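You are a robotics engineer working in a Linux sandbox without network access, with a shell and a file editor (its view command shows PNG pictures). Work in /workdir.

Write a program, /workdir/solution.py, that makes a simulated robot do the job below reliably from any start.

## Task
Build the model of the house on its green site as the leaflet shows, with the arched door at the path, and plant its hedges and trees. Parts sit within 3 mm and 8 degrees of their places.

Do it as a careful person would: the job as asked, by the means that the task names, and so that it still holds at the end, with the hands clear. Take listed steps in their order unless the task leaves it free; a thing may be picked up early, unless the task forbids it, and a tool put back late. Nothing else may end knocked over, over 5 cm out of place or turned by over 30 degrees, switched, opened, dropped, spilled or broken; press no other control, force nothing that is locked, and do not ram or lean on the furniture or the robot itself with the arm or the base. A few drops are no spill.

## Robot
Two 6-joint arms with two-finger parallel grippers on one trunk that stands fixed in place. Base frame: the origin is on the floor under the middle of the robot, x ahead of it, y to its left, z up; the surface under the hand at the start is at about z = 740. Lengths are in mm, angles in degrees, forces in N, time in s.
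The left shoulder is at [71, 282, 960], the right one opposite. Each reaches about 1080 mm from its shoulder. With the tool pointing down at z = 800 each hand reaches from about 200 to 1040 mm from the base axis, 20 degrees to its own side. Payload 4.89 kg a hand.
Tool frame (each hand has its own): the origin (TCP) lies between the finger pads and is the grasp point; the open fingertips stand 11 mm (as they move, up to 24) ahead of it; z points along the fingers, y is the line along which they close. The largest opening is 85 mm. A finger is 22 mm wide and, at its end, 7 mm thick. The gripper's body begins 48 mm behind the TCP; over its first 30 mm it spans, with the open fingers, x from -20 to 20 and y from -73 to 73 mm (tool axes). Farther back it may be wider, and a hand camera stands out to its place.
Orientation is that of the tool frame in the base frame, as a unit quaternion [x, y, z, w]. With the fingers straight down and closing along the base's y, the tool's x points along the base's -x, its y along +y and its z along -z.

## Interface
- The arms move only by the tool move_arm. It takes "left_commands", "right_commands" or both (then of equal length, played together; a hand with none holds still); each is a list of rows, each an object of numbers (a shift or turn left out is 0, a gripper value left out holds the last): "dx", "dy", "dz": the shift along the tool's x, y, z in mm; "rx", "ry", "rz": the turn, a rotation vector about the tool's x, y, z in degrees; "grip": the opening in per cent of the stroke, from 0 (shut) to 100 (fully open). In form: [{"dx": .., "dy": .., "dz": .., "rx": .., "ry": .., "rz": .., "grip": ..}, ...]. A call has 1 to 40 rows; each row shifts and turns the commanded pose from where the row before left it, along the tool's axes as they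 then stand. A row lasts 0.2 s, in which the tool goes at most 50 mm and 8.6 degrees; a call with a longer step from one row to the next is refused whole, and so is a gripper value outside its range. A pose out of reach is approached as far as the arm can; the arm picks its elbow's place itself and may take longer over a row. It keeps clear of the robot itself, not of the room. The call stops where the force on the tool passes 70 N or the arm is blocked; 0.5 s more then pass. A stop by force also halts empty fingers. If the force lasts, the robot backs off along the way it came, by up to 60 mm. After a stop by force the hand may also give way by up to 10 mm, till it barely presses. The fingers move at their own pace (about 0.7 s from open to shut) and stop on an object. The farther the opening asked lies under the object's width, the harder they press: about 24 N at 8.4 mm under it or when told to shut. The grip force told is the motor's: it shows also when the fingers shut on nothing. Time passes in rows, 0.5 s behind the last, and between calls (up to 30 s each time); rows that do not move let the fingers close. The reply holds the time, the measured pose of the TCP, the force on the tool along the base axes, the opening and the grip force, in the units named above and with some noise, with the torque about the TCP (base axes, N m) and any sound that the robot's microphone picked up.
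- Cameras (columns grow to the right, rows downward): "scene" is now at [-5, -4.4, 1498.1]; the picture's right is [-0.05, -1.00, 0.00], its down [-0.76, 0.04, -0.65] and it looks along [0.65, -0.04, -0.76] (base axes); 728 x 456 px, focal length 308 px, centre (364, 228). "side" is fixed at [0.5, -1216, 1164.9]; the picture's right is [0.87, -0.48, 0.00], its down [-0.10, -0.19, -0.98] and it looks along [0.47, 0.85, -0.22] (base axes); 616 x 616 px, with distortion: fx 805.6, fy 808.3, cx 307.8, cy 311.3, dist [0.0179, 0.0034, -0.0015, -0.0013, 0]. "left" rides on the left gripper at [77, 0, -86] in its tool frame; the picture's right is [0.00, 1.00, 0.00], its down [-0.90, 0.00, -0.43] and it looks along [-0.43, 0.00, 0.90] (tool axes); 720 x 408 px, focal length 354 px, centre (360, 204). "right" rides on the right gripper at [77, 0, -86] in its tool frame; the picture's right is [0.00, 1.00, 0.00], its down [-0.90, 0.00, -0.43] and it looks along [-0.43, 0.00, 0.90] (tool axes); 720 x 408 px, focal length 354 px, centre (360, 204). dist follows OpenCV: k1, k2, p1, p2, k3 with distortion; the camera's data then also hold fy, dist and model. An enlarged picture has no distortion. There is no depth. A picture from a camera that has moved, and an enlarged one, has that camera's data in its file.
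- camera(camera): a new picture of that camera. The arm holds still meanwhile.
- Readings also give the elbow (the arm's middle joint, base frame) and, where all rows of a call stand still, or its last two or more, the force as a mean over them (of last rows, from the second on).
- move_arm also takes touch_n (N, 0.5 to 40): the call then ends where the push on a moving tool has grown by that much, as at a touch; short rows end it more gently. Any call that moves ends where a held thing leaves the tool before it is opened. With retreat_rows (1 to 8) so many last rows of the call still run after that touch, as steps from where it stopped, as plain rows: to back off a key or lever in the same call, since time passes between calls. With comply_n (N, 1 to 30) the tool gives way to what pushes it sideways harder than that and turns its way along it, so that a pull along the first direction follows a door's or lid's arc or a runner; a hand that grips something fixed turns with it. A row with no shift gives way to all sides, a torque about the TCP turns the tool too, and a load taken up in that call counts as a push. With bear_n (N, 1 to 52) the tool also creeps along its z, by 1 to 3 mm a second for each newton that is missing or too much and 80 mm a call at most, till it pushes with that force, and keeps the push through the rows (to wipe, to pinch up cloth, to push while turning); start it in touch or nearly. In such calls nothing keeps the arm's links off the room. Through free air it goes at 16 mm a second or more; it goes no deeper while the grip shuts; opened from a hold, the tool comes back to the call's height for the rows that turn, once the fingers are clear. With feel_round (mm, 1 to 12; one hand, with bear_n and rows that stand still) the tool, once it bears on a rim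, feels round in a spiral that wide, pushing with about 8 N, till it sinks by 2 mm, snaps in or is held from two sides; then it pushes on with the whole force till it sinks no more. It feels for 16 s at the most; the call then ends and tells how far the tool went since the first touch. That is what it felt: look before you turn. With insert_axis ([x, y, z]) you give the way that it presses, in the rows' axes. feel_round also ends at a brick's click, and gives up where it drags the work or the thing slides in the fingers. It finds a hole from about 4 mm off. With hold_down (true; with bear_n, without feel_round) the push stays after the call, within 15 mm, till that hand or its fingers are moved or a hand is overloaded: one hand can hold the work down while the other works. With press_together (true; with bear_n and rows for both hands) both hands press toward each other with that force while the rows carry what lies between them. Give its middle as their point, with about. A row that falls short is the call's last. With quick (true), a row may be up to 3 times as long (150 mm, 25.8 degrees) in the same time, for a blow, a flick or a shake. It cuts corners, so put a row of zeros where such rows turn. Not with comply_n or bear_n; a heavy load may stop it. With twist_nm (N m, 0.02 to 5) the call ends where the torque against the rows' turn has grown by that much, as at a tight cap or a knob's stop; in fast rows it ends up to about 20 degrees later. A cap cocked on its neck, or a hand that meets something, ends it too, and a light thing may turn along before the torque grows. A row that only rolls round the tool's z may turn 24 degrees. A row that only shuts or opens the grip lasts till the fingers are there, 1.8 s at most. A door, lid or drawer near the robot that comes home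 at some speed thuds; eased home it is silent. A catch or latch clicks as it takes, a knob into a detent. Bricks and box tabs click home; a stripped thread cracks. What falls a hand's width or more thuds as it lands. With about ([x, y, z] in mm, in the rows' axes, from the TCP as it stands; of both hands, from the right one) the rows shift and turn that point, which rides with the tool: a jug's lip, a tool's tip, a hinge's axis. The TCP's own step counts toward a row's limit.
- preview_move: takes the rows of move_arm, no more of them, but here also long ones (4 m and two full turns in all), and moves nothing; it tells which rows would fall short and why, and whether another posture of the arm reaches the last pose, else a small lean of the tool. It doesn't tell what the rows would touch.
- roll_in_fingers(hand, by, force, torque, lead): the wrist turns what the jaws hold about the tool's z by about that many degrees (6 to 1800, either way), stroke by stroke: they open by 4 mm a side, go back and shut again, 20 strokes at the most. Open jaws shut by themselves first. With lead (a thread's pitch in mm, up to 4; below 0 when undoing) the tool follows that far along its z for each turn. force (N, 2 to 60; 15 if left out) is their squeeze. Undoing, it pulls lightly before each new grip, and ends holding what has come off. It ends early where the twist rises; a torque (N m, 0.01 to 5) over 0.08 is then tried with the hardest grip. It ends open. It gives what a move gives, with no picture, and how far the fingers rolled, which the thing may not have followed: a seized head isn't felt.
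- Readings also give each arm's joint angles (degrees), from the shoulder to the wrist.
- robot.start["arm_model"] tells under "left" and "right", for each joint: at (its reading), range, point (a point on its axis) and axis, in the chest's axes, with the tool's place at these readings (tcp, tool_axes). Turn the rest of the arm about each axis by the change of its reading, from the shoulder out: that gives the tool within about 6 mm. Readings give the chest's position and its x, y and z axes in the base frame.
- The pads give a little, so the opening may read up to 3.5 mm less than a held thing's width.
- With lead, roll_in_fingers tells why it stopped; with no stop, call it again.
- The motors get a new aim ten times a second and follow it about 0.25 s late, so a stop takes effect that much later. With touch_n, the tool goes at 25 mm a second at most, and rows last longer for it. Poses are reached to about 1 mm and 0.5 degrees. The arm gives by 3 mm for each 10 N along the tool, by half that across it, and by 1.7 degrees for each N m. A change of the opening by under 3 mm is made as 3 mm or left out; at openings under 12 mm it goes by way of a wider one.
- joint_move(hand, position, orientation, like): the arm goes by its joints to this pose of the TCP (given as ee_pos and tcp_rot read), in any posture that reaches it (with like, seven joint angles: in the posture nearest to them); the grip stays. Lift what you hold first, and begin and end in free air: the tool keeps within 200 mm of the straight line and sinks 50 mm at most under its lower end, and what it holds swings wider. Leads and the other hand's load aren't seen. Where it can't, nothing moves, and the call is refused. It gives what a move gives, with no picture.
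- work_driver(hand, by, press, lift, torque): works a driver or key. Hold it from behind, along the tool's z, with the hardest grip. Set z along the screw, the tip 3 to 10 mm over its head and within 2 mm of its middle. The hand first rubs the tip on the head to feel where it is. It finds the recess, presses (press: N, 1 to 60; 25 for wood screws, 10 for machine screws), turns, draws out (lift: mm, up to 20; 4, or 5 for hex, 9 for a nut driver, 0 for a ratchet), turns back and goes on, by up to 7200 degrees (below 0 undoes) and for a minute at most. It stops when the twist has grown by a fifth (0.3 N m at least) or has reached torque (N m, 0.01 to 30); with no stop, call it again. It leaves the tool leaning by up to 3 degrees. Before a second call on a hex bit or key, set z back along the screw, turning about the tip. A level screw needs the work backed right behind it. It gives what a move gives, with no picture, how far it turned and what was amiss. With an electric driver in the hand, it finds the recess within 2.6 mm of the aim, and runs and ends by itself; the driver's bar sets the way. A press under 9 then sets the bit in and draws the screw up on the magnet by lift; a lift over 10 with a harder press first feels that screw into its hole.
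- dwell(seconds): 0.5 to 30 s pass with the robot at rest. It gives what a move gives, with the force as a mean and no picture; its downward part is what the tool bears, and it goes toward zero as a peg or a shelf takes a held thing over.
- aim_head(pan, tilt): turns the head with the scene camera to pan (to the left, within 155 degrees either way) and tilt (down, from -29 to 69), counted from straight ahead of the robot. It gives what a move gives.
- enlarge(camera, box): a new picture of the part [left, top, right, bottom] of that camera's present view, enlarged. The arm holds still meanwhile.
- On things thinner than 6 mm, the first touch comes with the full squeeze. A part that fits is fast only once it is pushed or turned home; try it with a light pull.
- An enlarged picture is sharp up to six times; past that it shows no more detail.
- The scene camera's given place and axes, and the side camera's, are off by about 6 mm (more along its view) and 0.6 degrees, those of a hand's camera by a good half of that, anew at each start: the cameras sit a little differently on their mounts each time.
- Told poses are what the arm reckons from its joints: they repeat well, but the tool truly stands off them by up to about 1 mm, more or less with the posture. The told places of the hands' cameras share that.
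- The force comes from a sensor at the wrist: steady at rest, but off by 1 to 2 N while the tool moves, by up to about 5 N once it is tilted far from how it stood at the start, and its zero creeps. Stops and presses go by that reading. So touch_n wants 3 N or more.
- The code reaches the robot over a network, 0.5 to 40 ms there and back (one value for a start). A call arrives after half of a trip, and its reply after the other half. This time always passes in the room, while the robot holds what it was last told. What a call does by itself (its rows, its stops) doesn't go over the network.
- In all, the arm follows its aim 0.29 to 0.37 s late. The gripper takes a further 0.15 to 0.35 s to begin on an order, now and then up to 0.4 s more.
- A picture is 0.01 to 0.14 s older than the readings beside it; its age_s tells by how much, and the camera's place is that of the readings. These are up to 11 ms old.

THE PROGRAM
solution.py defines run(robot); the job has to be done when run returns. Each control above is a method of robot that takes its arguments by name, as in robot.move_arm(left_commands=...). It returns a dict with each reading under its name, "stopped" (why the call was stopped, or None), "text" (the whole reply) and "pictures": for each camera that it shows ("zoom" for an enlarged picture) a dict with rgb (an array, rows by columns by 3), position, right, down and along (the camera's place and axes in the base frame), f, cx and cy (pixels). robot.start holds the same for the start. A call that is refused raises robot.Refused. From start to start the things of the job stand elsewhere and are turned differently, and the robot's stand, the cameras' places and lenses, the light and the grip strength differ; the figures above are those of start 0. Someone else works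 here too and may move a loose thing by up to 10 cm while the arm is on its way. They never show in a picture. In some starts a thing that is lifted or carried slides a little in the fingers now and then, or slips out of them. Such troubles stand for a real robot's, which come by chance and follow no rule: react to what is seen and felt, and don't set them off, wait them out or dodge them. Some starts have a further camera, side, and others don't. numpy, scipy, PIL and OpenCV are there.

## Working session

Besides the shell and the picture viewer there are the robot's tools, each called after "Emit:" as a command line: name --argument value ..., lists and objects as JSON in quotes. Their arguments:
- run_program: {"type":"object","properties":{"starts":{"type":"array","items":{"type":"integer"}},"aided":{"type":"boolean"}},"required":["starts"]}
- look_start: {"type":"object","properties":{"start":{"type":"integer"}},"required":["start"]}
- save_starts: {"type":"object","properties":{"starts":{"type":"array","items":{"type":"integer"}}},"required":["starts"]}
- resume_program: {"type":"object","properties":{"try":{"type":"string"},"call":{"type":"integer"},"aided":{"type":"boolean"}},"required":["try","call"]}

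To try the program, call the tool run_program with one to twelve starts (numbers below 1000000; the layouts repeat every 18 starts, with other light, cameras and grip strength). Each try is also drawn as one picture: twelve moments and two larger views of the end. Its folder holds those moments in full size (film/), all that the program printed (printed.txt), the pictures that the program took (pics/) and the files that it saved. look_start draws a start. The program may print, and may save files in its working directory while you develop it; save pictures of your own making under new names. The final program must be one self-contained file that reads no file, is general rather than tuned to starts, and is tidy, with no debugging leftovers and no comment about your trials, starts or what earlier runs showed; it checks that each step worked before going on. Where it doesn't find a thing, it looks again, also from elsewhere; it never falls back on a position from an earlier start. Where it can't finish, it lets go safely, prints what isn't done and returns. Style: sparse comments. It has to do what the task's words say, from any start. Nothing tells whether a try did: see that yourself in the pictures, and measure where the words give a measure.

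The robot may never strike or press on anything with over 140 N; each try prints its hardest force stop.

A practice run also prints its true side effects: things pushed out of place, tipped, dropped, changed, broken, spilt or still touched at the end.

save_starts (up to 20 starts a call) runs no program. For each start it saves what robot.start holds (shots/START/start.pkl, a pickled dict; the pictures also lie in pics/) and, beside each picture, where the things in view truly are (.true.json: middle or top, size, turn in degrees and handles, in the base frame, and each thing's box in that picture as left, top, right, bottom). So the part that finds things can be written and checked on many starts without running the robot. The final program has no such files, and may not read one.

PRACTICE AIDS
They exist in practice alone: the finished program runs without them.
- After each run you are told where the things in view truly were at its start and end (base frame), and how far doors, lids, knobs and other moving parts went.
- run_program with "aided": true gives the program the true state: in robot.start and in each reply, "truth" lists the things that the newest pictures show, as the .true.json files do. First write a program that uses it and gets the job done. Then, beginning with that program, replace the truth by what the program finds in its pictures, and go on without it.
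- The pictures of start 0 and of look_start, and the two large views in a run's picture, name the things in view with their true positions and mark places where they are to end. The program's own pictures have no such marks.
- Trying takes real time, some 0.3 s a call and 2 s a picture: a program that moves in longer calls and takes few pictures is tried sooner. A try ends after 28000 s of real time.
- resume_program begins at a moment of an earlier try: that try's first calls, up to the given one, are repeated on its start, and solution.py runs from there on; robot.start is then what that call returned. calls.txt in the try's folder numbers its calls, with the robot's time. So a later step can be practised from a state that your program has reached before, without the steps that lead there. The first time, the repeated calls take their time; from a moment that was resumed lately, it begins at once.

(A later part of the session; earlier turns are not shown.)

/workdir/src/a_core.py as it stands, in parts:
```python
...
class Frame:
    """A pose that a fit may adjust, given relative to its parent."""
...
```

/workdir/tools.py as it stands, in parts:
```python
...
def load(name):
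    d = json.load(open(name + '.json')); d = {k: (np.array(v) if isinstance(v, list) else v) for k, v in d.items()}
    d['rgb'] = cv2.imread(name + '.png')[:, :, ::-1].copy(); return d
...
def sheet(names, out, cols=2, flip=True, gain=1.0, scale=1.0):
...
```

View /workdir/v/faces.png

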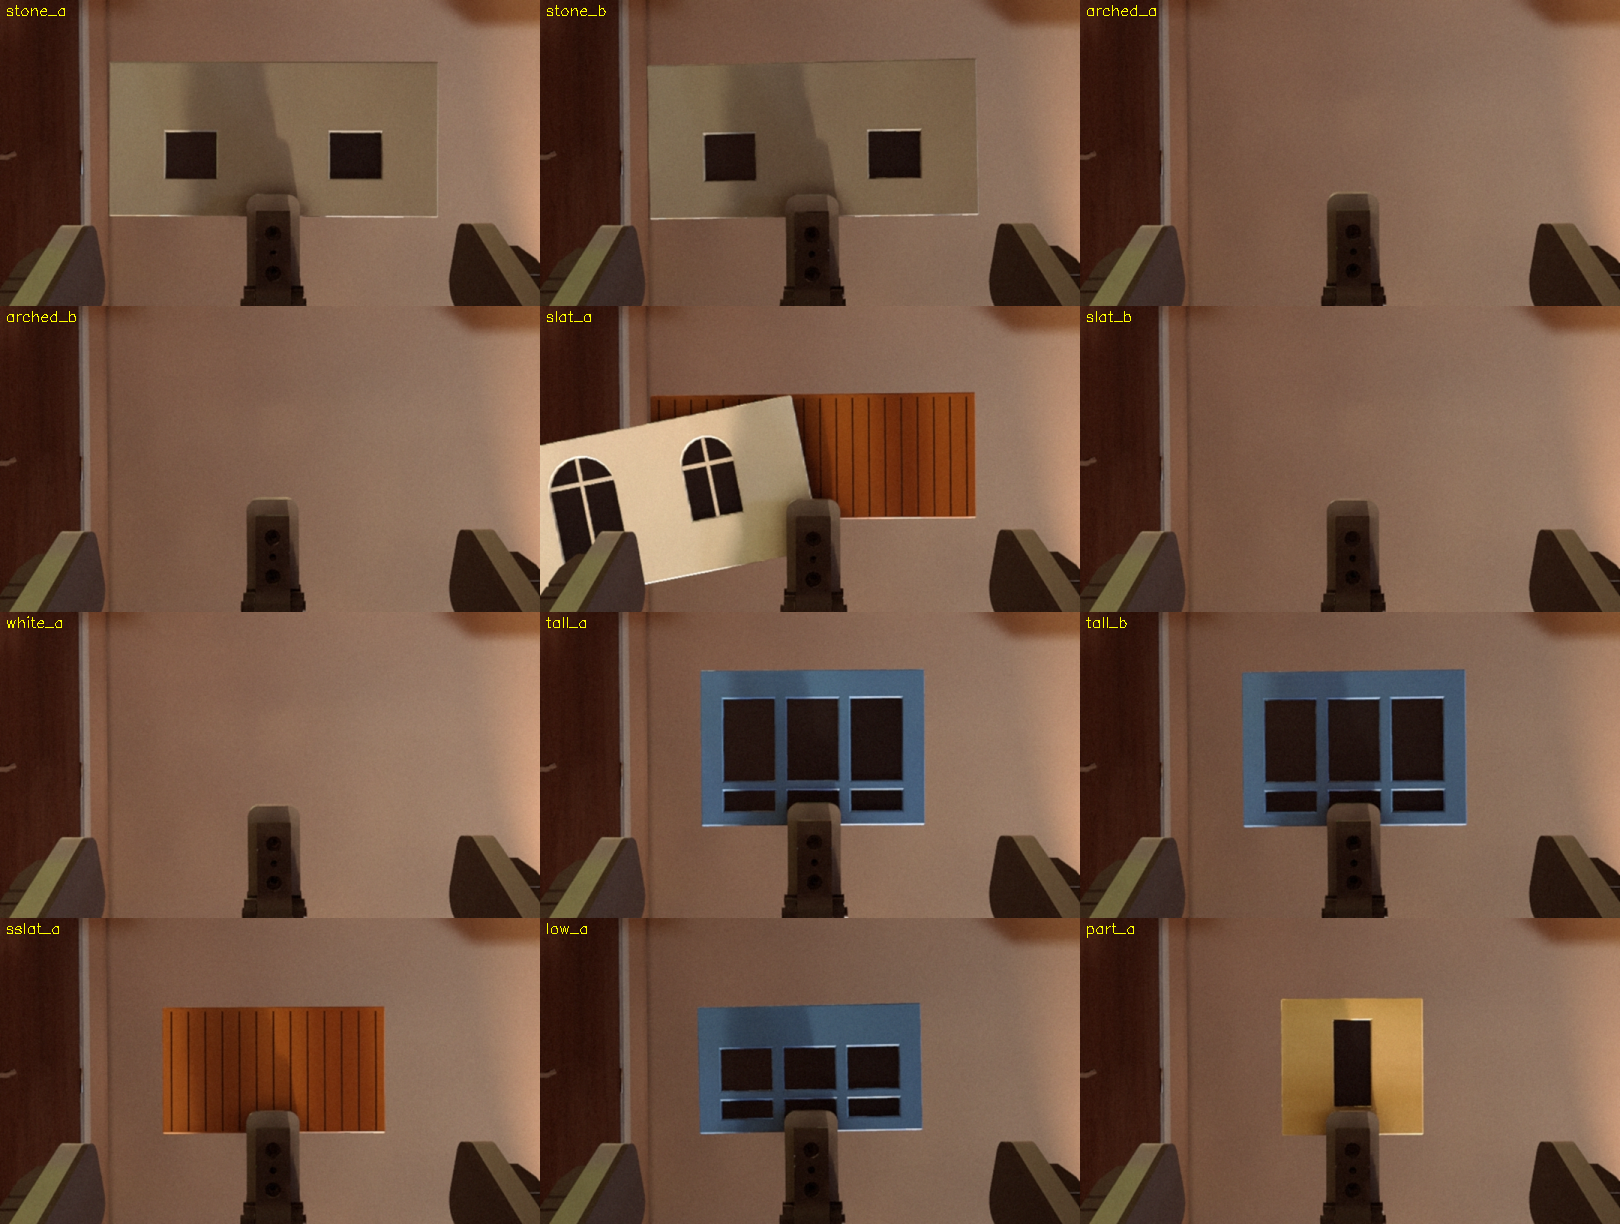

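```bash
cd /workdir && for r in 008 009; do echo == $r; sed -n '/^def run/,$p' runs/${r}_start1/solution.py; cut -c1-200 runs/${r}_start1/printed.txt | head -70; done; ls runs/010_start1/film
```

```text
== 008
def run(robot):
    L, R = A(robot, 'left'), A(robot, 'right')
    H = np.array([560, 60, 1010.])
    R.go(down((500, -400, 1050)))
    L.go(down(H + [0, 0, 30], 90))
    R.look(H + [0, 0, 90], 330, 90, 88)
    for g in (85, 30, 6):
        L.grip(g); R.snap(f'grip{g}', 1.3)
    L.go(down(H + [0, 0, 30], 0)); R.snap('gripside', 1.1)
    def show(a, b, p, yaw, opening, name, dz, z, yaws=(0, 90), byaw=90, pitch=90):
        a.grip(opening); a.go(down((p[0], p[1], 930), yaw)); a.go(down(p, yaw), speed=25, rest=2); a.pr('at ' + name)
        a.grip(0); a.pr('shut'); a.snap(name + '_held')
        a.go(down((p[0], p[1], 930), yaw), speed=20, rest=2); a.pr('up'); a.snap(name + '_up')
        for y in yaws:
            a.go(down(H + [0, 0, dz], y), rest=2); b.snap(f'{name}_{y}', z)
        a.go(down((p[0], p[1], 930), yaw)); a.go(down((p[0], p[1], p[2] + 15), yaw), rest=2); a.go(down((p[0], p[1], p[2] - 3), yaw), speed=3, touch_n=5); a.pr('back')
        a.grip(opening); a.go(down((p[0], p[1], 930), yaw))
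    R.look(H, 220, 90, 92)
    show(L, R, (591, 334, 818), 90, 25, 'partition', 55, 3)
    show(L, R, (515, 304, 830), 90, 30, 'column', 60, 3, (90,))
    show(L, R, (565, 235, 793), 0, 35, 'chimney', 35, 3, (0,))
    R.go(down((500, -400, 1050)))
    L.look(H, 280, -90, 95)
    show(R, L, (708, -322, 802), 0, 45, 'canopy', 45, 1.6)
    show(R, L, (530, -322, 793), 0, 55, 'roof', 35, 1.6)
    L.go(down((500, 400, 1050)))
at partition 25.9 [591.1, 334.1, 817.9] [0.708, -0.707, -0.002, -0.001] F [-0.3, -0.1, -0.2] [0.0, -0.04, 0.02] w 25.1 0.0 None []
shut 27.6 [591.1, 334.1, 817.9] [0.708, -0.707, -0.002, -0.001] F [-0.3, -0.1, 0.0] [0.0, -0.04, 0.02] w 5.9 19.7 None []
up 29.9 [590.6, 334.0, 930.3] [0.708, -0.707, -0.002, -0.001] F [0.0, -0.3, 0.0] [0.04, -0.02, -0.01] w 5.9 19.4 None []
back 42.9 [591.1, 333.8, 818.2] [-0.706, 0.708, 0.0, 0.0] F [0.2, 0.1, 0.7] [0.01, -0.04, 0.01] w 5.9 19.5 stopped in row 7 (left hand): the force on the tool changed by as much as was asked; the comm
at column 50.6 [514.7, 303.9, 830.2] [0.709, -0.705, 0.001, -0.001] F [-0.3, -0.1, 0.1] [0.0, -0.04, 0.01] w 30.0 0.0 None []
shut 52.3 [514.7, 303.9, 830.2] [0.709, -0.705, 0.001, -0.001] F [-0.3, -0.4, 0.1] [0.05, -0.04, 0.02] w 13.2 20.4 None []
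up 54.6 [514.5, 303.9, 930.4] [0.709, -0.705, 0.001, -0.001] F [-0.2, 0.2, -0.3] [-0.03, -0.03, -0.01] w 13.2 20.9 None []
back 62.9 [515.2, 304.0, 830.2] [0.709, -0.705, 0.001, -0.001] F [-0.1, 0.1, 0.2] [-0.01, -0.07, 0.02] w 13.2 20.4 stopped in row 7 (left hand): the force on the tool changed by as much as was asked; 
at chimney 72.8 [563.9, 234.9, 792.8] [0.0, 1.0, 0.0, -0.002] F [-0.4, 0.2, 0.2] [-0.04, -0.07, 0.03] w 34.8 0.1 None []
shut 74.4 [564.0, 234.9, 792.8] [0.0, 1.0, 0.0, -0.002] F [-0.4, 0.3, -0.1] [-0.05, -0.06, 0.03] w 18.1 21.4 None []
up 77.0 [564.5, 234.7, 930.4] [0.0, 1.0, 0.0, -0.002] F [-0.6, 0.2, -0.9] [-0.02, -0.09, -0.01] w 18.1 21.0 None []
back 84.7 [564.4, 234.8, 792.9] [0.0, 1.0, 0.0, -0.002] F [-0.2, -0.3, 0.8] [0.04, -0.07, 0.02] w 18.1 21.0 stopped in row 7 (left hand): the force on the tool changed by as much as was asked; the com
at canopy 101.2 [706.3, -323.2, 802.9] [0.001, 1.0, -0.002, -0.001] F [-0.2, 0.0, 0.4] [0.01, -0.04, 0.02] w 45.1 0.2 None []
shut 102.9 [706.2, -323.1, 803.1] [0.001, 1.0, -0.001, -0.001] F [-0.4, 0.2, 0.7] [-0.03, -0.02, 0.03] w 21.9 21.0 None []
up 105.4 [706.5, -323.1, 931.3] [0.001, 1.0, -0.002, -0.001] F [-0.4, 0.6, -1.7] [-0.07, -0.07, -0.03] w 21.9 20.7 None []
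back 118.6 [707.1, -322.9, 809.9] [0.0, 1.0, -0.001, 0.0] F [0.5, 0.2, 0.3] [0.0, 0.02, 0.03] w 21.9 20.8 stopped in row 6 (right hand): the force on the tool changed by as much as was asked; the comm
at roof 126.6 [528.8, -321.8, 794.2] [0.0, 1.0, -0.001, 0.001] F [0.2, 0.1, 0.4] [0.0, 0.03, 0.02] w 55.6 0.0 None []
shut 128.9 [528.7, -321.8, 794.3] [0.0, 1.0, -0.001, 0.001] F [0.3, 0.6, 0.1] [-0.07, 0.04, 0.02] w 35.9 20.5 None []
up 131.4 [529.7, -321.9, 930.7] [0.0, 1.0, -0.001, 0.001] F [0.0, 0.3, -1.4] [-0.03, -0.01, 0.01] w 35.9 20.9 None []
back 144.8 [528.9, -321.9, 794.0] [0.003, 1.0, -0.001, -0.001] F [0.1, 0.4, 0.1] [-0.09, 0.0, 0.01] w 35.9 20.3 stopped in row 7 (right hand): the force on the tool changed by as much as was asked; th
== 009
def run(robot):
    L, R = A(robot, 'left'), A(robot, 'right')
    R.go(down((500, -450, 1050)))
    L.grip(25); L.exact(down((591, 334, 860), -90)); L.exact(down((591, 334, 818), -90)); L.grip(0); L.pr('shut')
    L.go(down((591, 334, 930), -90), speed=20)
    L.go(down((700, -68, 930), 0)); L.exact(down((700, -68, 842), 0))
    L.snap('hover', 1); L.snap('hover3', 3, (360, 150))
    for dx in (0, -0.7, .7):
      for dy in np.arange(-1.2, 1.3, .4):
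        L.go(down((700 + dx + 2, -68 + dy + 2, 842))); L.go(down((700 + dx, -68 + dy, 841)), rest=1)
        L.go(down((700 + dx, -68 + dy, 826)), speed=2, touch_n=6); L.pr(f'{dx} {dy:.1f}')
        z = L.pose[2, 3]
        L.go(placed(L.aim, L.aim[:3, 3] + Z * (842 - z)), speed=8); L.exact(down((700, -68, 843)))
    L.cut = 300
    for dx, dy, w in ((0, 1.5, 3), (1.5, 0, 3), (-1, -1, 2), (2, -2, 4)):
        L.exact(down((700 + dx, -68 + dy, 840))); L.go(down((700 + dx, -68 + dy, 826)), speed=2, touch_n=4); L.pr(f'touch {dx} {dy}')
        L.read(robot.move_arm(left_commands=[{}, {}], bear_n=10, feel_round=w)); L.pr('feel'); L.aim = L.pose.copy()
        L.go(placed(L.aim, L.aim[:3, 3] + Z * 12), speed=8); L.exact(down((700, -68, 843)))
    L.exact(down((700, -68, 840))); L.go(down((700, -68, 826)), speed=2, touch_n=4)
    L.read(robot.move_arm(left_commands=[{}, {}], bear_n=10, feel_round=3)); L.pr('feel'); L.aim = L.pose.copy()
    L.grip(16); L.go(down((700, -68, 930)))
shut 13.0 [590.7, 334.0, 818.3] [0.709, 0.705, -0.002, 0.001] F [0.1, 0.2, -0.1] [-0.02, 0.01, 0.01] w 5.9 19.7 []
0 -1.2 24.6 [700.2, -68.8, 835.6] [-0.001, 1.0, 0.002, 0.0] F [-0.1, 0.1, -0.4] [0.04, -0.01, -0.01] w 5.9 19.7 ['stopped in row 6 (left hand): ']
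0 -0.8 33.0 [700.1, -68.5, 835.9] [0.002, 1.0, -0.001, 0.001] F [0.2, 0.2, -0.5] [0.0, 0.03, -0.01] w 5.9 19.5 ['stopped in row 6 (left hand): ']
0 -0.4 42.0 [700.1, -68.3, 829.6] [-0.003, 1.0, 0.0, -0.002] F [0.0, 0.1, 0.6] [0.03, -0.05, 0.0] w 5.9 19.7 ['stopped in row 8 (left hand): ']
0 0.0 48.9 [699.6, -68.2, 829.5] [0.002, 1.0, -0.001, 0.001] F [-0.2, 0.0, 0.9] [0.01, -0.05, 0.02] w 5.9 19.4 ['stopped in row 8 (left hand): ']
0 0.4 58.3 [700.0, -68.1, 829.6] [0.002, 1.0, -0.001, 0.001] F [-0.3, 0.0, 0.5] [-0.01, -0.08, 0.03] w 5.9 20.1 ['stopped in row 8 (left hand): ']
0 0.8 66.9 [700.8, -67.4, 836.6] [0.003, 1.0, -0.003, 0.001] F [-0.8, 0.0, 1.4] [0.0, -0.02, 0.02] w 5.9 19.7 ['stopped in row 6 (left hand): ']
0 1.2 74.1 [700.4, -67.9, 836.1] [0.0, 1.0, 0.0, -0.001] F [-0.7, 0.0, 1.0] [-0.02, -0.07, 0.01] w 5.9 19.6 ['stopped in row 6 (left hand): ']
-0.7 -1.2 82.6 [699.7, -68.9, 835.5] [0.0, 1.0, 0.0, -0.001] F [-0.2, 0.8, -0.4] [0.0, -0.04, -0.02] w 5.9 19.8 ['stopped in row 7 (left hand): ']
-0.7 -0.8 91.8 [700.0, -68.4, 829.5] [0.0, 1.0, 0.0, 0.0] F [-0.4, 0.7, 1.1] [-0.08, -0.11, 0.0] w 5.9 19.8 ['stopped in row 8 (left hand): ']
-0.7 -0.4 97.8 [699.9, -68.7, 835.4] [0.0, 1.0, 0.0, 0.001] F [0.5, 0.3, -0.9] [-0.02, -0.14, 0.02] w 5.9 20.5 ['stopped in row 6 (left hand): ']
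-0.7 0.0 105.5 [699.5, -68.0, 829.4] [0.0, 1.0, -0.001, 0.003] F [-1.4, 1.2, 5.6] [-0.06, -0.04, 0.02] w 5.9 19.3 []
-0.7 0.4 113.7 [699.5, -67.6, 829.2] [0.0, 1.0, -0.001, 0.003] F [-0.3, 0.3, 1.1] [-0.06, -0.16, 0.02] w 5.9 19.7 ['stopped in row 8 (left hand): ']
-0.7 0.8 123.0 [699.6, -67.4, 829.5] [0.0, 1.0, -0.002, -0.001] F [-0.8, 0.0, 0.2] [-0.05, -0.13, 0.02] w 5.9 19.6 ['stopped in row 8 (left hand): ']
-0.7 1.2 131.9 [699.3, -67.2, 836.2] [-0.001, 1.0, -0.003, 0.002] F [0.1, -0.5, 0.3] [-0.04, -0.15, 0.02] w 5.9 19.7 ['stopped in row 6 (left hand): ']
0.7 -1.2 141.0 [700.0, -68.8, 829.3] [0.0, 1.0, 0.002, -0.001] F [-0.6, 0.6, 1.4] [-0.03, -0.14, 0.01] w 5.9 19.2 ['stopped in row 8 (left hand): ']
0.7 -0.8 149.6 [700.9, -68.8, 836.6] [-0.001, 1.0, 0.003, 0.001] F [-1.0, 0.2, 0.7] [-0.04, -0.09, 0.01] w 5.9 19.8 ['stopped in row 6 (left hand): ']
0.7 -0.4 157.9 [700.4, -68.5, 836.4] [-0.001, 1.0, 0.003, 0.001] F [-0.6, -0.2, 0.7] [0.02, -0.05, 0.02] w 5.9 19.2 ['stopped in row 6 (left hand): ']
0.7 0.0 166.3 [700.3, -68.2, 835.6] [0.003, 1.0, 0.0, -0.003] F [-0.4, 0.1, -0.4] [-0.01, -0.06, 0.02] w 5.9 19.4 ['stopped in row 6 (left hand): ']
0.7 0.4 174.7 [700.4, -67.8, 836.3] [-0.001, 1.0, -0.001, -0.001] F [-0.6, 0.1, 0.7] [-0.05, 0.0, 0.01] w 5.9 19.5 ['stopped in row 6 (left hand): ']
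0.7 0.8 183.1 [700.2, -67.0, 837.4] [-0.001, 1.0, 0.003, 0.0] F [-0.3, 0.0, 1.1] [-0.03, -0.08, 0.02] w 5.9 19.4 ['stopped in row 6 (left hand): ']
0.7 1.2 188.9 [701.5, -67.1, 837.1] [-0.001, 1.0, -0.001, 0.0] F [-0.9, 0.5, 0.2] [-0.09, -0.1, 0.02] w 5.9 20.0 ['stopped in row 6 (left hand): ']
touch 0 1.5 196.3 [700.3, -66.3, 837.4] [-0.001, 1.0, 0.004, 0.0] F [-0.5, 0.0, 1.2] [0.01, -0.07, 0.02] w 5.9 20.0 ["stopped in row 5 (left hand): the force on the tool changed by as much as was aske
feel 213.6 [697.9, -67.7, 830.6] [-0.001, 1.0, 0.001, 0.017] F [2.0, -1.5, 3.8] [-0.1, -0.3, 0.0] w 5.9 19.5 ['the left tool went since the first touch: [-2.4, -1.3, -6.6]']
touch 1.5 0 224.2 [701.2, -68.1, 832.0] [0.0, 1.0, -0.002, -0.003] F [-0.4, 0.3, 0.9] [-0.04, -0.07, 0.02] w 5.9 19.2 ["stopped in row 7 (left hand): the force on the tool changed by as much as was as
feel 241.4 [696.8, -66.6, 827.9] [0.003, 1.0, -0.009, 0.002] F [-0.5, -2.2, 1.2] [-0.1, -0.07, 0.07] w 5.9 19.7 ['the left tool went since the first touch: [-4.5, 1.5, -3.9]', 'stopped in row 2 (left 
touch -1 -1 251.2 [698.9, -68.6, 828.2] [-0.001, 1.0, 0.002, 0.001] F [-0.6, 0.7, 1.0] [-0.07, -0.1, 0.02] w 5.9 19.4 ["stopped in row 8 (left hand): the force on the tool changed by as much as was as
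feel 268.5 [698.3, -68.2, 827.3] [0.001, 1.0, -0.001, 0.003] F [2.9, -0.8, 7.3] [-0.13, -0.16, 0.04] w 5.9 20.0 ['the left tool went since the first touch: [-0.7, 0.5, -0.6]']
SHORT [698.3 -68.2 839.3] [696.5 -67.8 834.8] clock: 269.6
touch 2 -2 278.9 [701.3, -70.1, 835.3] [-0.003, 1.0, 0.004, -0.002] F [-0.3, -0.1, 1.1] [-0.02, -0.08, 0.03] w 5.9 19.6 ["stopped in row 6 (left hand): the force on the tool changed by as much as was 
feel 286.1 [699.1, -68.5, 827.3] [-0.007, 1.0, 0.003, 0.002] F [-0.2, 0.3, 1.0] [-0.03, -0.02, 0.02] w 5.9 20.0 ['the left tool went since the first touch: [-2.7, 1.7, -7.7]', 'stopped in row 2 (left 
feel 313.2 [695.6, -68.1, 823.4] [0.003, 1.0, 0.004, 0.001] F [-2.5, -0.8, 5.6] [-0.02, 0.21, 0.07] w 5.9 20.0 ['the left tool went since the first touch: [-4.6, 0.7, -3.7]']
00_0s.png
01_23s.png
02_60s.png
03_88s.png
04_113s.png
05_157s.png
06_199s.png
07_280s.png
08_348s.png
09_430s.png
10_590s.png
11_632s.png
```

```bash
cd /workdir && cat dimfit.py | head -70; cat fit2.py | head -40; ls runs/007_start1/*.png | xargs -n1 basename | tr '\n' ' '; python3 -c "
import pickle,json
s=pickle.load(open('shots/1/start.pkl','rb'))
print(s.keys()); print(json.dumps(s['arm_model'],default=lambda a:a.tolist())[:2500])
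"
```

```text
import sys; sys.path.insert(0,'src')
import a_core
from a_core import *
from tools import load
from scipy.optimize import least_squares
_edge = Shape.edge
def edge(self, a, b, *args, **k):
    _edge(self, a, b, *args, **k)
    self.__dict__.setdefault('segs', []).append(np.r_[a, b, self.edges[-1, 13]]); return self
Shape.edge = edge
class Light(Shape):
    def __init__(s): s.segs=[]; s.n=-1
    def solid(s,p): return s
    def dots(s,*a): return s
    def patch(s,*a): return s
    def edge(s,a,b,*args,**k): s.segs.append(np.r_[a,b,0]); return s
def fingers(width=85.3):
    s = Shape(); tip = 11+np.sqrt(57.5**2-(37-(85.4-width)/2)**2)-44
    for k in (-1,1):
        s.solid(corners((-12.5,12.5),(k*(width/2-1),k*(width/2+9)),(tip-39,tip+1.5)))
        s.solid(np.r_[corners((-15,15),(k*(width/2+3),k*(width/2+16)),(tip-7,)),corners((-21,21),(k*(width/2-1),k*(width/2+22)),(tip-40,)),corners((-21,21),(k*10,k*70),(-60,))])
    return s
TOOL_CAM = shift(77,0,-86); TOOL_CAM[:3,:3]=np.c_[[0,1,0],[-0.90259,0,-0.43051],[-0.43051,0,0.90259]]
FS=fingers()
def mkview(name, mount):
    v = View(load(name), mount); v.name=name
    if '/S' not in name: v.covers=[Body(FS, v.told@inv(TOOL_CAM))]
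    return v
def draw(view, bodies, others=(), gain=1.3):
    im = (255*(view.rgb[:,:,::-1]/255.)**(1/gain)).astype(np.uint8); im=cv2.resize(im,None,fx=2,fy=2,interpolation=cv2.INTER_CUBIC)
    for b in bodies:
        p,uv,n,_=view.outline(b,others,4)
        if not len(p): continue
        off,st=view.steps(uv,n,3)
        for q,o in zip(uv,np.abs(off).min(1)):
            cv2.circle(im,(int(q[0]*2*8-4),int(q[1]*2*8-4)),10,(255,255,0) if o<1.3 else (0,0,255),-1,cv2.LINE_AA,3)
    return im if '/S' in getattr(view,'name','') else im[::-1,::-1].copy()
def mosaic(ims,out,cols=2,scale=0.5):
    ims=[cv2.resize(i,(int(1440*scale),int(816*scale)),interpolation=cv2.INTER_AREA) for i in ims]
    while len(ims)%cols: ims.append(ims[0]*0)
    cv2.imwrite(out,np.vstack([np.hstack(ims[i:i+cols]) for i in range(0,len(ims),cols)]))
def dimfit(mk, P, vary, body, views, free, others=(), reaches=(6,3,2), spacing=8):
    frames=list(free); starts=[f.T.copy() for f in frames]
    for reach in reaches:
        body.shape=mk(Shape(),P); segs=np.array(body.shape.segs); obs=[]
        for v in views:
            p,uv,n,num=v.outline(body,others,spacing)
            k=num<9999; p,uv,n,num=p[k],uv[k],n[k],num[k]
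            if not len(p): continue
            off,st=v.steps(uv,n,reach)
            j=np.argmax(st**.5/(1+(off/reach*1.5)**2),1); o=off[np.arange(len(p)),j]; k=np.abs(o)<reach
            p,uv,n,num,o=p[k],uv[k],n[k],num[k],o[k]
            a,d=segs[:,:3],segs[:,3:6]-segs[:,:3]
            f=np.clip(((p[:,None]-a)*d).sum(-1)/(d*d).sum(-1),0,1)
            e=np.linalg.norm(a+f[...,None]*d-p[:,None],axis=-1); i=e.argmin(1)
            obs.append((v,i,f[np.arange(len(p)),i][:,None],uv+o[:,None]*n,n))
        x0=np.r_[[P[k] for k in vary],np.concatenate([twist(inv(s)@f.T) for s,f in zip(starts,frames)])]
        memo={}
        def res(x):
            key=tuple(x[:len(vary)])
            if key not in memo: memo[key]=np.array(mk(Light(),{**P,**dict(zip(vary,key))}).segs)
            s=memo[key]; t=x[len(vary):].reshape(-1,6)
            for f,T,w in zip(frames,starts,t): f.T=T@untwist(w)
            r=[((v.project(apply(body.world,s[i,:3]*(1-f)+s[i,3:6]*f))-q)*n).sum(1) for v,i,f,q,n in obs]
            r=np.concatenate(r); r=np.sign(r)*0.7*np.sqrt(np.log1p((r/0.7)**2))
            return np.r_[r,np.concatenate([w/np.array(free[f]) for f,w in zip(frames,t)]),(x[:len(vary)]-x0[:len(vary)])/5]
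        sol=least_squares(res,x0,max_nfev=12,x_scale='jac'); r=res(sol.x)
        P={**P,**dict(zip(vary,sol.x))}
    sd=np.sqrt(np.diag(np.linalg.inv(sol.jac.T@sol.jac)))
    body.shape=mk(Shape(),P)
from dimfit import *
import pickle, fit_site
np.set_printoptions(suppress=True,linewidth=200)
R='runs/007_start1/'
SITE=dict(x0=-145,x1=75,y0=-160,y1=140,gox=54.25,goy=70.25,gix=47.75,giy=63.75,px0=-96.1,px1=62.2,py0=-78.15,py1=78.15,wy0=-44.2,wy1=-1.9,
 sx0=-28.25,sx1=28.25,sy0=26.75,sy1=49.25,tx0=-30.25,tx1=30.25,ty0=-21.25,ty1=-14.75,hx0=-135.25,hx1=-118.75,hl0=39.75,hl1=110.25,hr0=-135.25,hr1=-64.75,
 cx=-84,cl=60,cr=-60,ax=35,ay=112,bx=40,by=-122,dx=-45,dy=-122,r=3.6,r2=3.6,h=22)
def plane(v,o,a,b,ra,rb,s=6):
    u=ra[0]+(np.arange(int((ra[1]-ra[0])*s))+.5)/s; w=rb[1]-(np.arange(int((rb[1]-rb[0])*s))+.5)/s
    P=np.array(o)+u[None,:,None]*unit(a)+w[:,None,None]*unit(b)
    im=v.sample(v.rgb,v.project(P))[:,:,::-1]; im=(255*(im/255.)**.6).astype(np.uint8).copy()
    for k in range(int(np.ceil(rb[0]/5))*5,int(rb[1]),5):
        r=int((rb[1]-k)*s); cv2.line(im,(0,r),(6,r),(0,255,255)); cv2.putText(im,str(k),(8,r+4),0,.4,(0,255,255))
    for k in range(int(np.ceil(ra[0]/5))*5,int(ra[1]),5):
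        c=int((k-ra[0])*s); cv2.line(im,(c,0),(c,6),(0,255,255)); cv2.putText(im,str(k),(c-8,18),0,.35,(0,255,255))
    return im
if __name__=='__main__':
    a,b,c,s,_=pickle.load(open('cal7.pkl','rb'))
    mR,mL=Frame(a),Frame(b)
    vs=[mkview(R+f'Rsite{k}_{z}',mR) for k in range(9) for z in (1,2)]+[mkview(R+f'Lsite{k}_{z}',mL) for k in range(5) for z in (1,2)]
    for a,b in zip(vs[::2],vs[1::2]): b.slack=a.slack
    site=Body(fit_site.mk(Shape(),SITE),s)
    free={site:[10,10,10,1,1,3],mR:[5,5,5,.6,.6,.6],mL:[5,5,5,.6,.6,.6]}
    for v in vs[::2]: free[v.slack]=[.4,.4,.4,.05,.05,.05]
    dimfit(fit_site.mk,SITE,['r','r2','h','gix','giy','px0','px1','py0','py1','wy0','wy1'],site,vs,free,spacing=12,reaches=(3,2))
    print(twist(mR.T).round(2),twist(mL.T).round(2))
    pickle.dump((mR.T,mL.T,site.T),open('cal7b.pkl','wb'))
    def tri(obs):
        A=np.zeros((3,3));B=np.zeros(3)
        for v,uv in obs:
            d=unit(v.rays(uv)); M=np.eye(3)-np.outer(d,d); A+=M;B+=M@v.eye
        return np.linalg.solve(A,B)
    v=mkview(R+'Rtrees0_2',mR)
    for uv in [(102,321),(328,317),(556,315),(50,344),(606,342),(72,302),(590,298)]: print(v.ground([720-uv[0],408-uv[1]],766).round(1))
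    l2,l0=mkview(R+'Rlying2_4',mR),mkview(R+'Rlying0_4',mR)
    c=tri([(l2,[720-260,408-198]),(l0,[720-335,408-272])]); t=tri([(l2,[720-536,408-272]),(l0,[720-390,408-115])]); print(c,t)
    ax=unit(c-t)
    ims=[plane(l2,t,np.cross(ax,l2.eye-t),ax,(-30,30),(-5,100))]
    for uv in [(328,317),(556,315)]:
        o=v.ground([720-uv[0],408-uv[1]],766); ims.append(plane(v,o,np.cross(Z,v.eye-o),Z,(-30,30),(-15,90)))
Lchim0_4.png Lchim1_4.png Lchim2_4.png Lchim3_4.png Lchim4_4.png Lcols0_2.5.png Lcols1_2.5.png Lcols2_2.5.png Lcols3_2.5.png Lcols4_2.5.png Lshort0_1.5.png Lshort1_1.5.png Lshort2_1.5.png Lshort3_1.5.png Lshort4_1.5.png Lsite0_1.png Lsite0_2.png Lsite1_1.png Lsite1_2.png Lsite2_1.png Lsite2_2.png Lsite3_1.png Lsite3_2.png Lsite4_1.png Lsite4_2.png Lwalls0_1.5.png Lwalls1_1.5.png Lwalls2_1.5.png Lwalls3_1.5.png Lwalls4_1.5.png Rcanopy0_1.5.png Rcanopy1_1.5.png Rcanopy2_1.5.png Rcanopy3_1.5.png Rhedge0_1.5.png Rhedge1_1.5.png Rhedge2_1.5.png Rlying0_4.png Rlying1_4.png Rlying2_4.png Rroof0_1.7.png Rroof1_1.7.png Rroof2_1.7.png Rroof3_1.7.png Rsite0_1.png Rsite0_2.png Rsite1_1.png Rsite1_2.png Rsite2_1.png Rsite2_2.png Rsite3_1.png Rsite3_2.png Rsite4_1.png Rsite4_2.png Rsite5_1.png Rsite5_2.png Rsite6_1.png Rsite6_2.png Rsite7_1.png Rsite7_2.png Rsite8_1.png Rsite8_2.png Rtrees0_2.png Rtrees1_2.png Rtrees2_2.png Ssite0.png Ssite1.png Ssite2.png Ssite3.png Ssite4.png film.png dict_keys(['stopped', 'text', 'clock', 'left_ee_pos', 'left_tcp_rot', 'left_force', 'left_wrist_torque', 'left_gripper_width', 'left_finger_force', 'left_joint angles', 'left_elbow', 'right_ee_pos', 'right_tcp_rot', 'right_force', 'right_wrist_torque', 'right_gripper_width', 'right_finger_force', 'right_joint angles', 'right_elbow', 'chest position', 'chest axes', 'head pan, tilt', 'pictures',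 'arm_model'])
{"left": {"at": [-3.21, -1.25, 0.0, 108.48, 107.25, 89.99, -3.2], "range": [[-170.0, 170.0], [-95.0, 112.0], [0.0, 0.0], [2.0, 164.0], [-66.0, 273.0], [-170.0, 170.0], [-175.0, 175.0]], "point": [[60.0, 420.0, 0.0], [67.7, 282.2, 0.0], [67.7, 282.2, 0.0], [51.2, 412.5, 424.9], [425.0, 433.5, 308.8], [432.1, 306.7, 308.8], [532.0, 312.2, 208.8]], "axis": [[0.0, 0.0, -1.0], [-0.056, 0.9984, 0.0], [0.0, 0.0, 0.0], [-0.056, 0.9984, 0.0], [0.056, -0.9984, 0.0], [0.9984, 0.056, 0.0003], [-0.0003, 0.0001, 1.0]], "slides": [false, false, false, false, false, false, false], "tcp": [532.0, 312.2, 66.8], "tool_axes": [[-1.0, -0.0001, -0.0003], [-0.0001, 1.0, -0.0001], [0.0003, -0.0001, -1.0]]}, "right": {"at": [17.49, 8.91, 0.0, 91.09, 99.99, 90.0, 17.48], "range": [[-170.0, 170.0], [-95.0, 112.0], [0.0, 0.0], [2.0, 164.0], [-66.0, 273.0], [-170.0, 170.0], [-175.0, 175.0]], "point": [[60.0, -420.0, 0.0], [18.5, -288.4, 0.0], [18.5, -288.4, 0.0], [120.7, -393.6, 419.9], [488.9, -277.6, 351.8], [450.7, -156.4, 351.8], [546.1, -126.4, 251.8]], "axis": [[0.0, 0.0, 1.0], [-0.3005, 0.9538, 0.0], [0.0, 0.0, 0.0], [-0.3005, 0.9538, 0.0], [0.3005, -0.9538, 0.0], [-0.9538, -0.3005, 0.0], [0.0, 0.0, -1.0]], "slides": [false, false, false, false, false, false, false], "tcp": [546.1, -126.4, 109.8], "tool_axes": [[-1.0, -0.0001, 0.0], [-0.0001, 1.0, 0.0], [0.0, 0.0, -1.0]]}}
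```

```bash
cd /workdir && cat fit_site.py | head -40; cat fit3.py | head -90
```

```text
from dimfit import *
import pickle
np.set_printoptions(suppress=True,linewidth=200)
R='runs/007_start1/'
P=dict(x0=-145,x1=75,y0=-160,y1=140,gox=54,goy=70.5,gix=47,giy=63.5,px0=-96,px1=62,py0=-78,py1=78,wy0=-45,wy1=-3,
 sx0=-28.5,sx1=28.5,sy0=26.5,sy1=49.5,tx0=-30.5,tx1=30.5,ty0=-21.5,ty1=-14.5,hx0=-134.5,hx1=-117.5,hl0=38.5,hl1=109.5,hr0=-136.5,hr1=-65.5,
 cx=-84,cl=60,cr=-60,ax=35,ay=112,bx=40,by=-122,dx=-45,dy=-122,r=3.8,r2=3.8,h=22)
def mk(s,p):
    globals().update(p)
    s.box((x0,x1),(y0,y1),(-h,0))
    s.rect((-gox,gox),(-goy,goy),0).rect((-gix,gix),(-giy,giy),0).rect((sx0,sx1),(sy0,sy1),0).rect((tx0,tx1),(ty0,ty1),0)
    s.rect((hx0,hx1),(hl0,hl1),0).rect((hx0,hx1),(hr0,hr1),0)
    s.outline([(x0,wy0,0),(px0,wy0,0),(px0,py0,0),(px1,py0,0),(px1,py1,0),(px0,py1,0),(px0,wy1,0),(x0,wy1,0)],Z,False)
    for x,y,q in [(cx,cl,r),(cx,cr,r),(ax,ay,r2),(bx,by,r2),(dx,dy,r2)]: s.ring(x,y,0,q)
    return s
if __name__=='__main__':
    mR,mL,mS=Frame(),Frame(),Frame()
    vR=[mkview(R+f'Rsite{k}_{z}',mR) for k in range(9) for z in (1,2)]
    vL=[mkview(R+f'Lsite{k}_{z}',mL) for k in range(5) for z in (1,2)]
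    vS=[mkview(R+'Ssite0',mS)]
    site=Body(mk(Shape(),P),shift(695,-48,774))
    for vs,m in ((vR,mR),(vL,mL)):
        r=fit([(v,site) for v in vs[::2]],{site:[10,10,10,1,1,3],m:[5,5,5,.6,.6,.6]},reaches=(16,12,8,5,3))
        print(r.share(),twist(site.T).round(2),twist(m.T).round(2))
    r=fit([(v,site) for v in vS],{mS:[8,8,8,.8,.8,.8]},reaches=(30,20,12,8,5,3)); print(r.share(),twist(mS.T).round(2))
    vs=vR+vL
    for a,b in zip(vs[::2],vs[1::2]): b.slack=a.slack
    free={site:[10,10,10,1,1,3],mR:[5,5,5,.6,.6,.6],mL:[5,5,5,.6,.6,.6],mS:[8,8,8,.8,.8,.8]}
    for v in vs[::2]: free[v.slack]=[.4,.4,.4,.05,.05,.05]
    P=dimfit(mk,P,list(P),site,vs+vS,free,spacing=12)
    for m in (mR,mL,mS): print(twist(m.T).round(2))
    for v in vs[::2]: print(v.name[-9:],twist(inv(v.told)@v.slack.T).round(2))
    pickle.dump((mR.T,mL.T,mS.T,site.T,P),open('cal7.pkl','wb'))
    mosaic([draw(v,[site]) for v in (vR[0],vR[5],vL[7],vS[0])],'v/a.png')
from fit2 import *
a,b,s=pickle.load(open('cal7b.pkl','rb')); mR,mL=Frame(a),Frame(b)
ims=[]
def run(name,mk,P,vary,T,views,sig=(3,3,.01,.01,.01,3),reaches=(10,6,3,2),others=(),show=(0,)):
    print('---',name)
    body=Body(mk(Shape(),P),T); free={body:sig}
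    fit([(v,body) for v in views],free,others,reaches=(14,8))
    for v in views: free[v.slack]=[.25,.25,.25,.03,.03,.03]
    P=dimfit(mk,P,vary or list(P),body,views,free,others,reaches=reaches,spacing=6)
    for k in show: ims.append(draw(views[k],[body],others))
    return body
class D(dict):
    __getattr__=dict.__getitem__
def canopy(s,p):
    p=D(p); s.box((p.x0,p.x1),(-p.y,p.y),(p.z0,p.z1)).rect((-p.gox,p.gox),(-p.goy,p.goy),p.z1).rect((-p.gix,p.gix),(-p.giy,p.giy),p.z1)
    return s.box((p.bx0,p.bx1),(p.by0,p.by1),(p.z1,p.bz))
run('canopy',canopy,dict(x0=-96,x1=60,y=76,z0=5,z1=16,gox=54.25,goy=70.25,gix=47.75,giy=63.75,bx0=-28,bx1=8,by0=-11,by1=11,bz=51),None,shift(720,-322,751),[mkview(R+f'Rcanopy{k}_1.5',mR) for k in range(4)],show=(3,))
def roof(s,p):
    p=D(p); s.box((-p.x,p.x),(-p.y,p.y),(p.z0,p.z1)).rect((p.hx0,p.hx1),(p.hy0,p.hy1),p.z1)
    s.rect((p.wx0,p.wx1),(p.w0,p.w1),p.bz).rect((p.wx0,p.wx1),(-p.w1,-p.w0),p.bz)
    return s.box((p.bx0,p.bx1),(p.by0,p.by1),(p.z1,p.bz))
run('roof',roof,dict(x=60,y=76,z0=5,z1=16,hx0=18,hx1=36.5,hy0=36,hy1=54.5,bx0=-14,bx1=14,by0=-18,by1=18,bz=33,wx0=-11,wx1=11,w0=1,w1=15),None,shift(529.5,-322,751),[mkview(R+f'Rroof{k}_1.7',mR) for k in range(4)],show=(3,))
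def chim(s,p):
    p=D(p); return s.box((-p.a,p.a),(-p.a,p.a),(p.z0,p.z1)).lathe([(p.z1,p.r0),(p.z2,p.r1)])
run('chimney',chim,dict(a=9,z0=0,z1=36,z2=44,r0=5,r1=4),None,shift(565,235,751),[mkview(R+f'Lchim{k}_4',mL) for k in range(5)],show=())
def stairs(s,p):
    p=D(p); xs=[p[f'x{k}'] for k in range(8)]; zs=[p[f'z{k}'] for k in range(8)]
    prof=[(xs[0],zs[0])]
    for k in range(7):
        s.solid(corners((xs[k],xs[7]),(-p.w,p.w),(zs[k],zs[k+1]))); prof+=[(xs[k],zs[k+1]),(xs[k+1],zs[k+1])]
    prof+=[(xs[7],zs[0])]; pts=[np.array([x,0,z]) for x,z in prof]
    ns=[np.cross(b-a,Y) for a,b in zip(pts,pts[1:]+pts[:1])]
    for k,(a,b) in enumerate(zip(pts,pts[1:]+pts[:1])):
        s.edge(a-Y*p.w,a+Y*p.w,ns[k-1],ns[k])
        for side in (-1,1): s.edge(a+Y*p.w*side,b+Y*p.w*side,ns[k],Y*side)
    return s
P=dict(w=11,**{f'x{k}':-28+8*k for k in range(8)},**{f'z{k}':[0,13,20,27,34,41,48,55][k] for k in range(8)})
vs=[mkview(R+f'Lcols{k}_2.5',mL) for k in range(5)]
st=run('stairs',stairs,P,None,shift(456,336,751)@turn(Z,-46),vs,show=(0,))
def col(s,p):
    p=D(p); return s.lathe([(p.z0,p.rb),(p.z1,p.rb),(p.z2,p.r0)],rims=(True,False)).ring(0,0,p.z1,p.rb,side=(1,0)).lathe([(p.z2,p.r0),(p.z3,p.r1)],rims=(False,False)).lathe([(p.z4,p.rc),(p.z5,p.rc)])
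run('column',col,dict(z0=9,z1=12.5,z2=14,z3=64,z4=65,z5=69,rb=7,r0=5,r1=4.8,rc=7),['z0','z1','z2','z4','z5','rb','r0','r1','rc'],shift(515,356,755),vs,sig=(3,3,.01,.3,.3,.01),others=[st],show=(4,))
def tree(s,p):
    p=D(p); s.lathe([(p.p0,p.pr0),(p.p1,p.pr),(p.c0,p.pr)],rims=(False,False)).lathe([(p.c0,p.cr),(p.c1,p.cr),(p.c2,p.tr)],rims=(True,False)).lathe([(p.c2,p.tr),(p.k0,p.tr)],rims=(False,False))
    return s.lathe([(p[f'k{i}'],p[f'r{i}']) for i in range(6)],rims=(False,False))
c,t=np.array([766.53,-424.91,770.42]),np.array([755.81,-475.23,756.68])
P=dict(p0=0,p1=2,pr0=2.5,pr=3.3,c0=10,c1=12.5,c2=16,cr=6.5,tr=3.4,k0=32,r0=4,k1=41,r1=16,k2=52,r2=19,k3=62,r3=17.5,k4=71,r4=10,k5=74,r5=1)
run('tree',tree,P,None,placed(align(Z,c-t),t),[mkview(R+f'Rlying{k}_4',mR) for k in range(3)],sig=(3,3,.01,5,5,.01),show=(2,))
def cyp(s,p):
    p=D(p); s.lathe([(10,6.5),(12.5,6.5),(16,3.4)],rims=(True,False))
    return s.lathe([(p[f'k{i}'],p[f'r{i}']) for i in range(5)],rims=(False,False))
run('cyp',cyp,dict(k0=17,r0=3.4,k1=27,r1=10.5,k2=48,r2=10.8,k3=73,r3=7,k4=90,r4=1),None,shift(543.3,-467.6,755),[mkview(R+f'Rtrees{k}_2',mR) for k in range(3)],sig=(3,3,.01,.3,.3,.01),show=())
def hedge(s,p):
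    p=D(p); lo=[np.array([a*p.x,b*p.y,0]) for a,b in ((-1,-1),(1,-1),(1,1),(-1,1))]; hi=[np.array([a*p.x2,b*p.y2,p.z2]) for a,b in ((-1,-1),(1,-1),(1,1),(-1,1))]
    s.box((-p.x,p.x),(-p.y,p.y),(p.z0,p.z1)); s.solid([q+Z*p.z1 for q in lo]+hi); return s.outline(hi,Z)
run('hedge',hedge,dict(x=35,y=8,z0=0,z1=20,x2=34,y2=5,z2=24),None,shift(481,-30,751)@turn(Z,6),[mkview(R+f'Rhedge{k}_1.5',mR) for k in range(3)],show=(1,))
mosaic(ims,'v/a.png')
```

```bash
cd /workdir && cat > m1.py <<'EOF'
from fit2 import *
from tools import sheet
a,b,s=pickle.load(open('cal7b.pkl','rb')); mR,mL=Frame(a),Frame(b)
sheet([R+f'Lwalls{k}_1.5' for k in (1,2,3,4)]+[R+f'Lshort{k}_1.5' for k in (1,2,3,4)]+[R+'Lcols3_2.5',R+'Rcanopy2_1.5'],'v/a.png',cols=2,gain=1.4)
EOF
python3 m1.py
```

```text
(no output)
```

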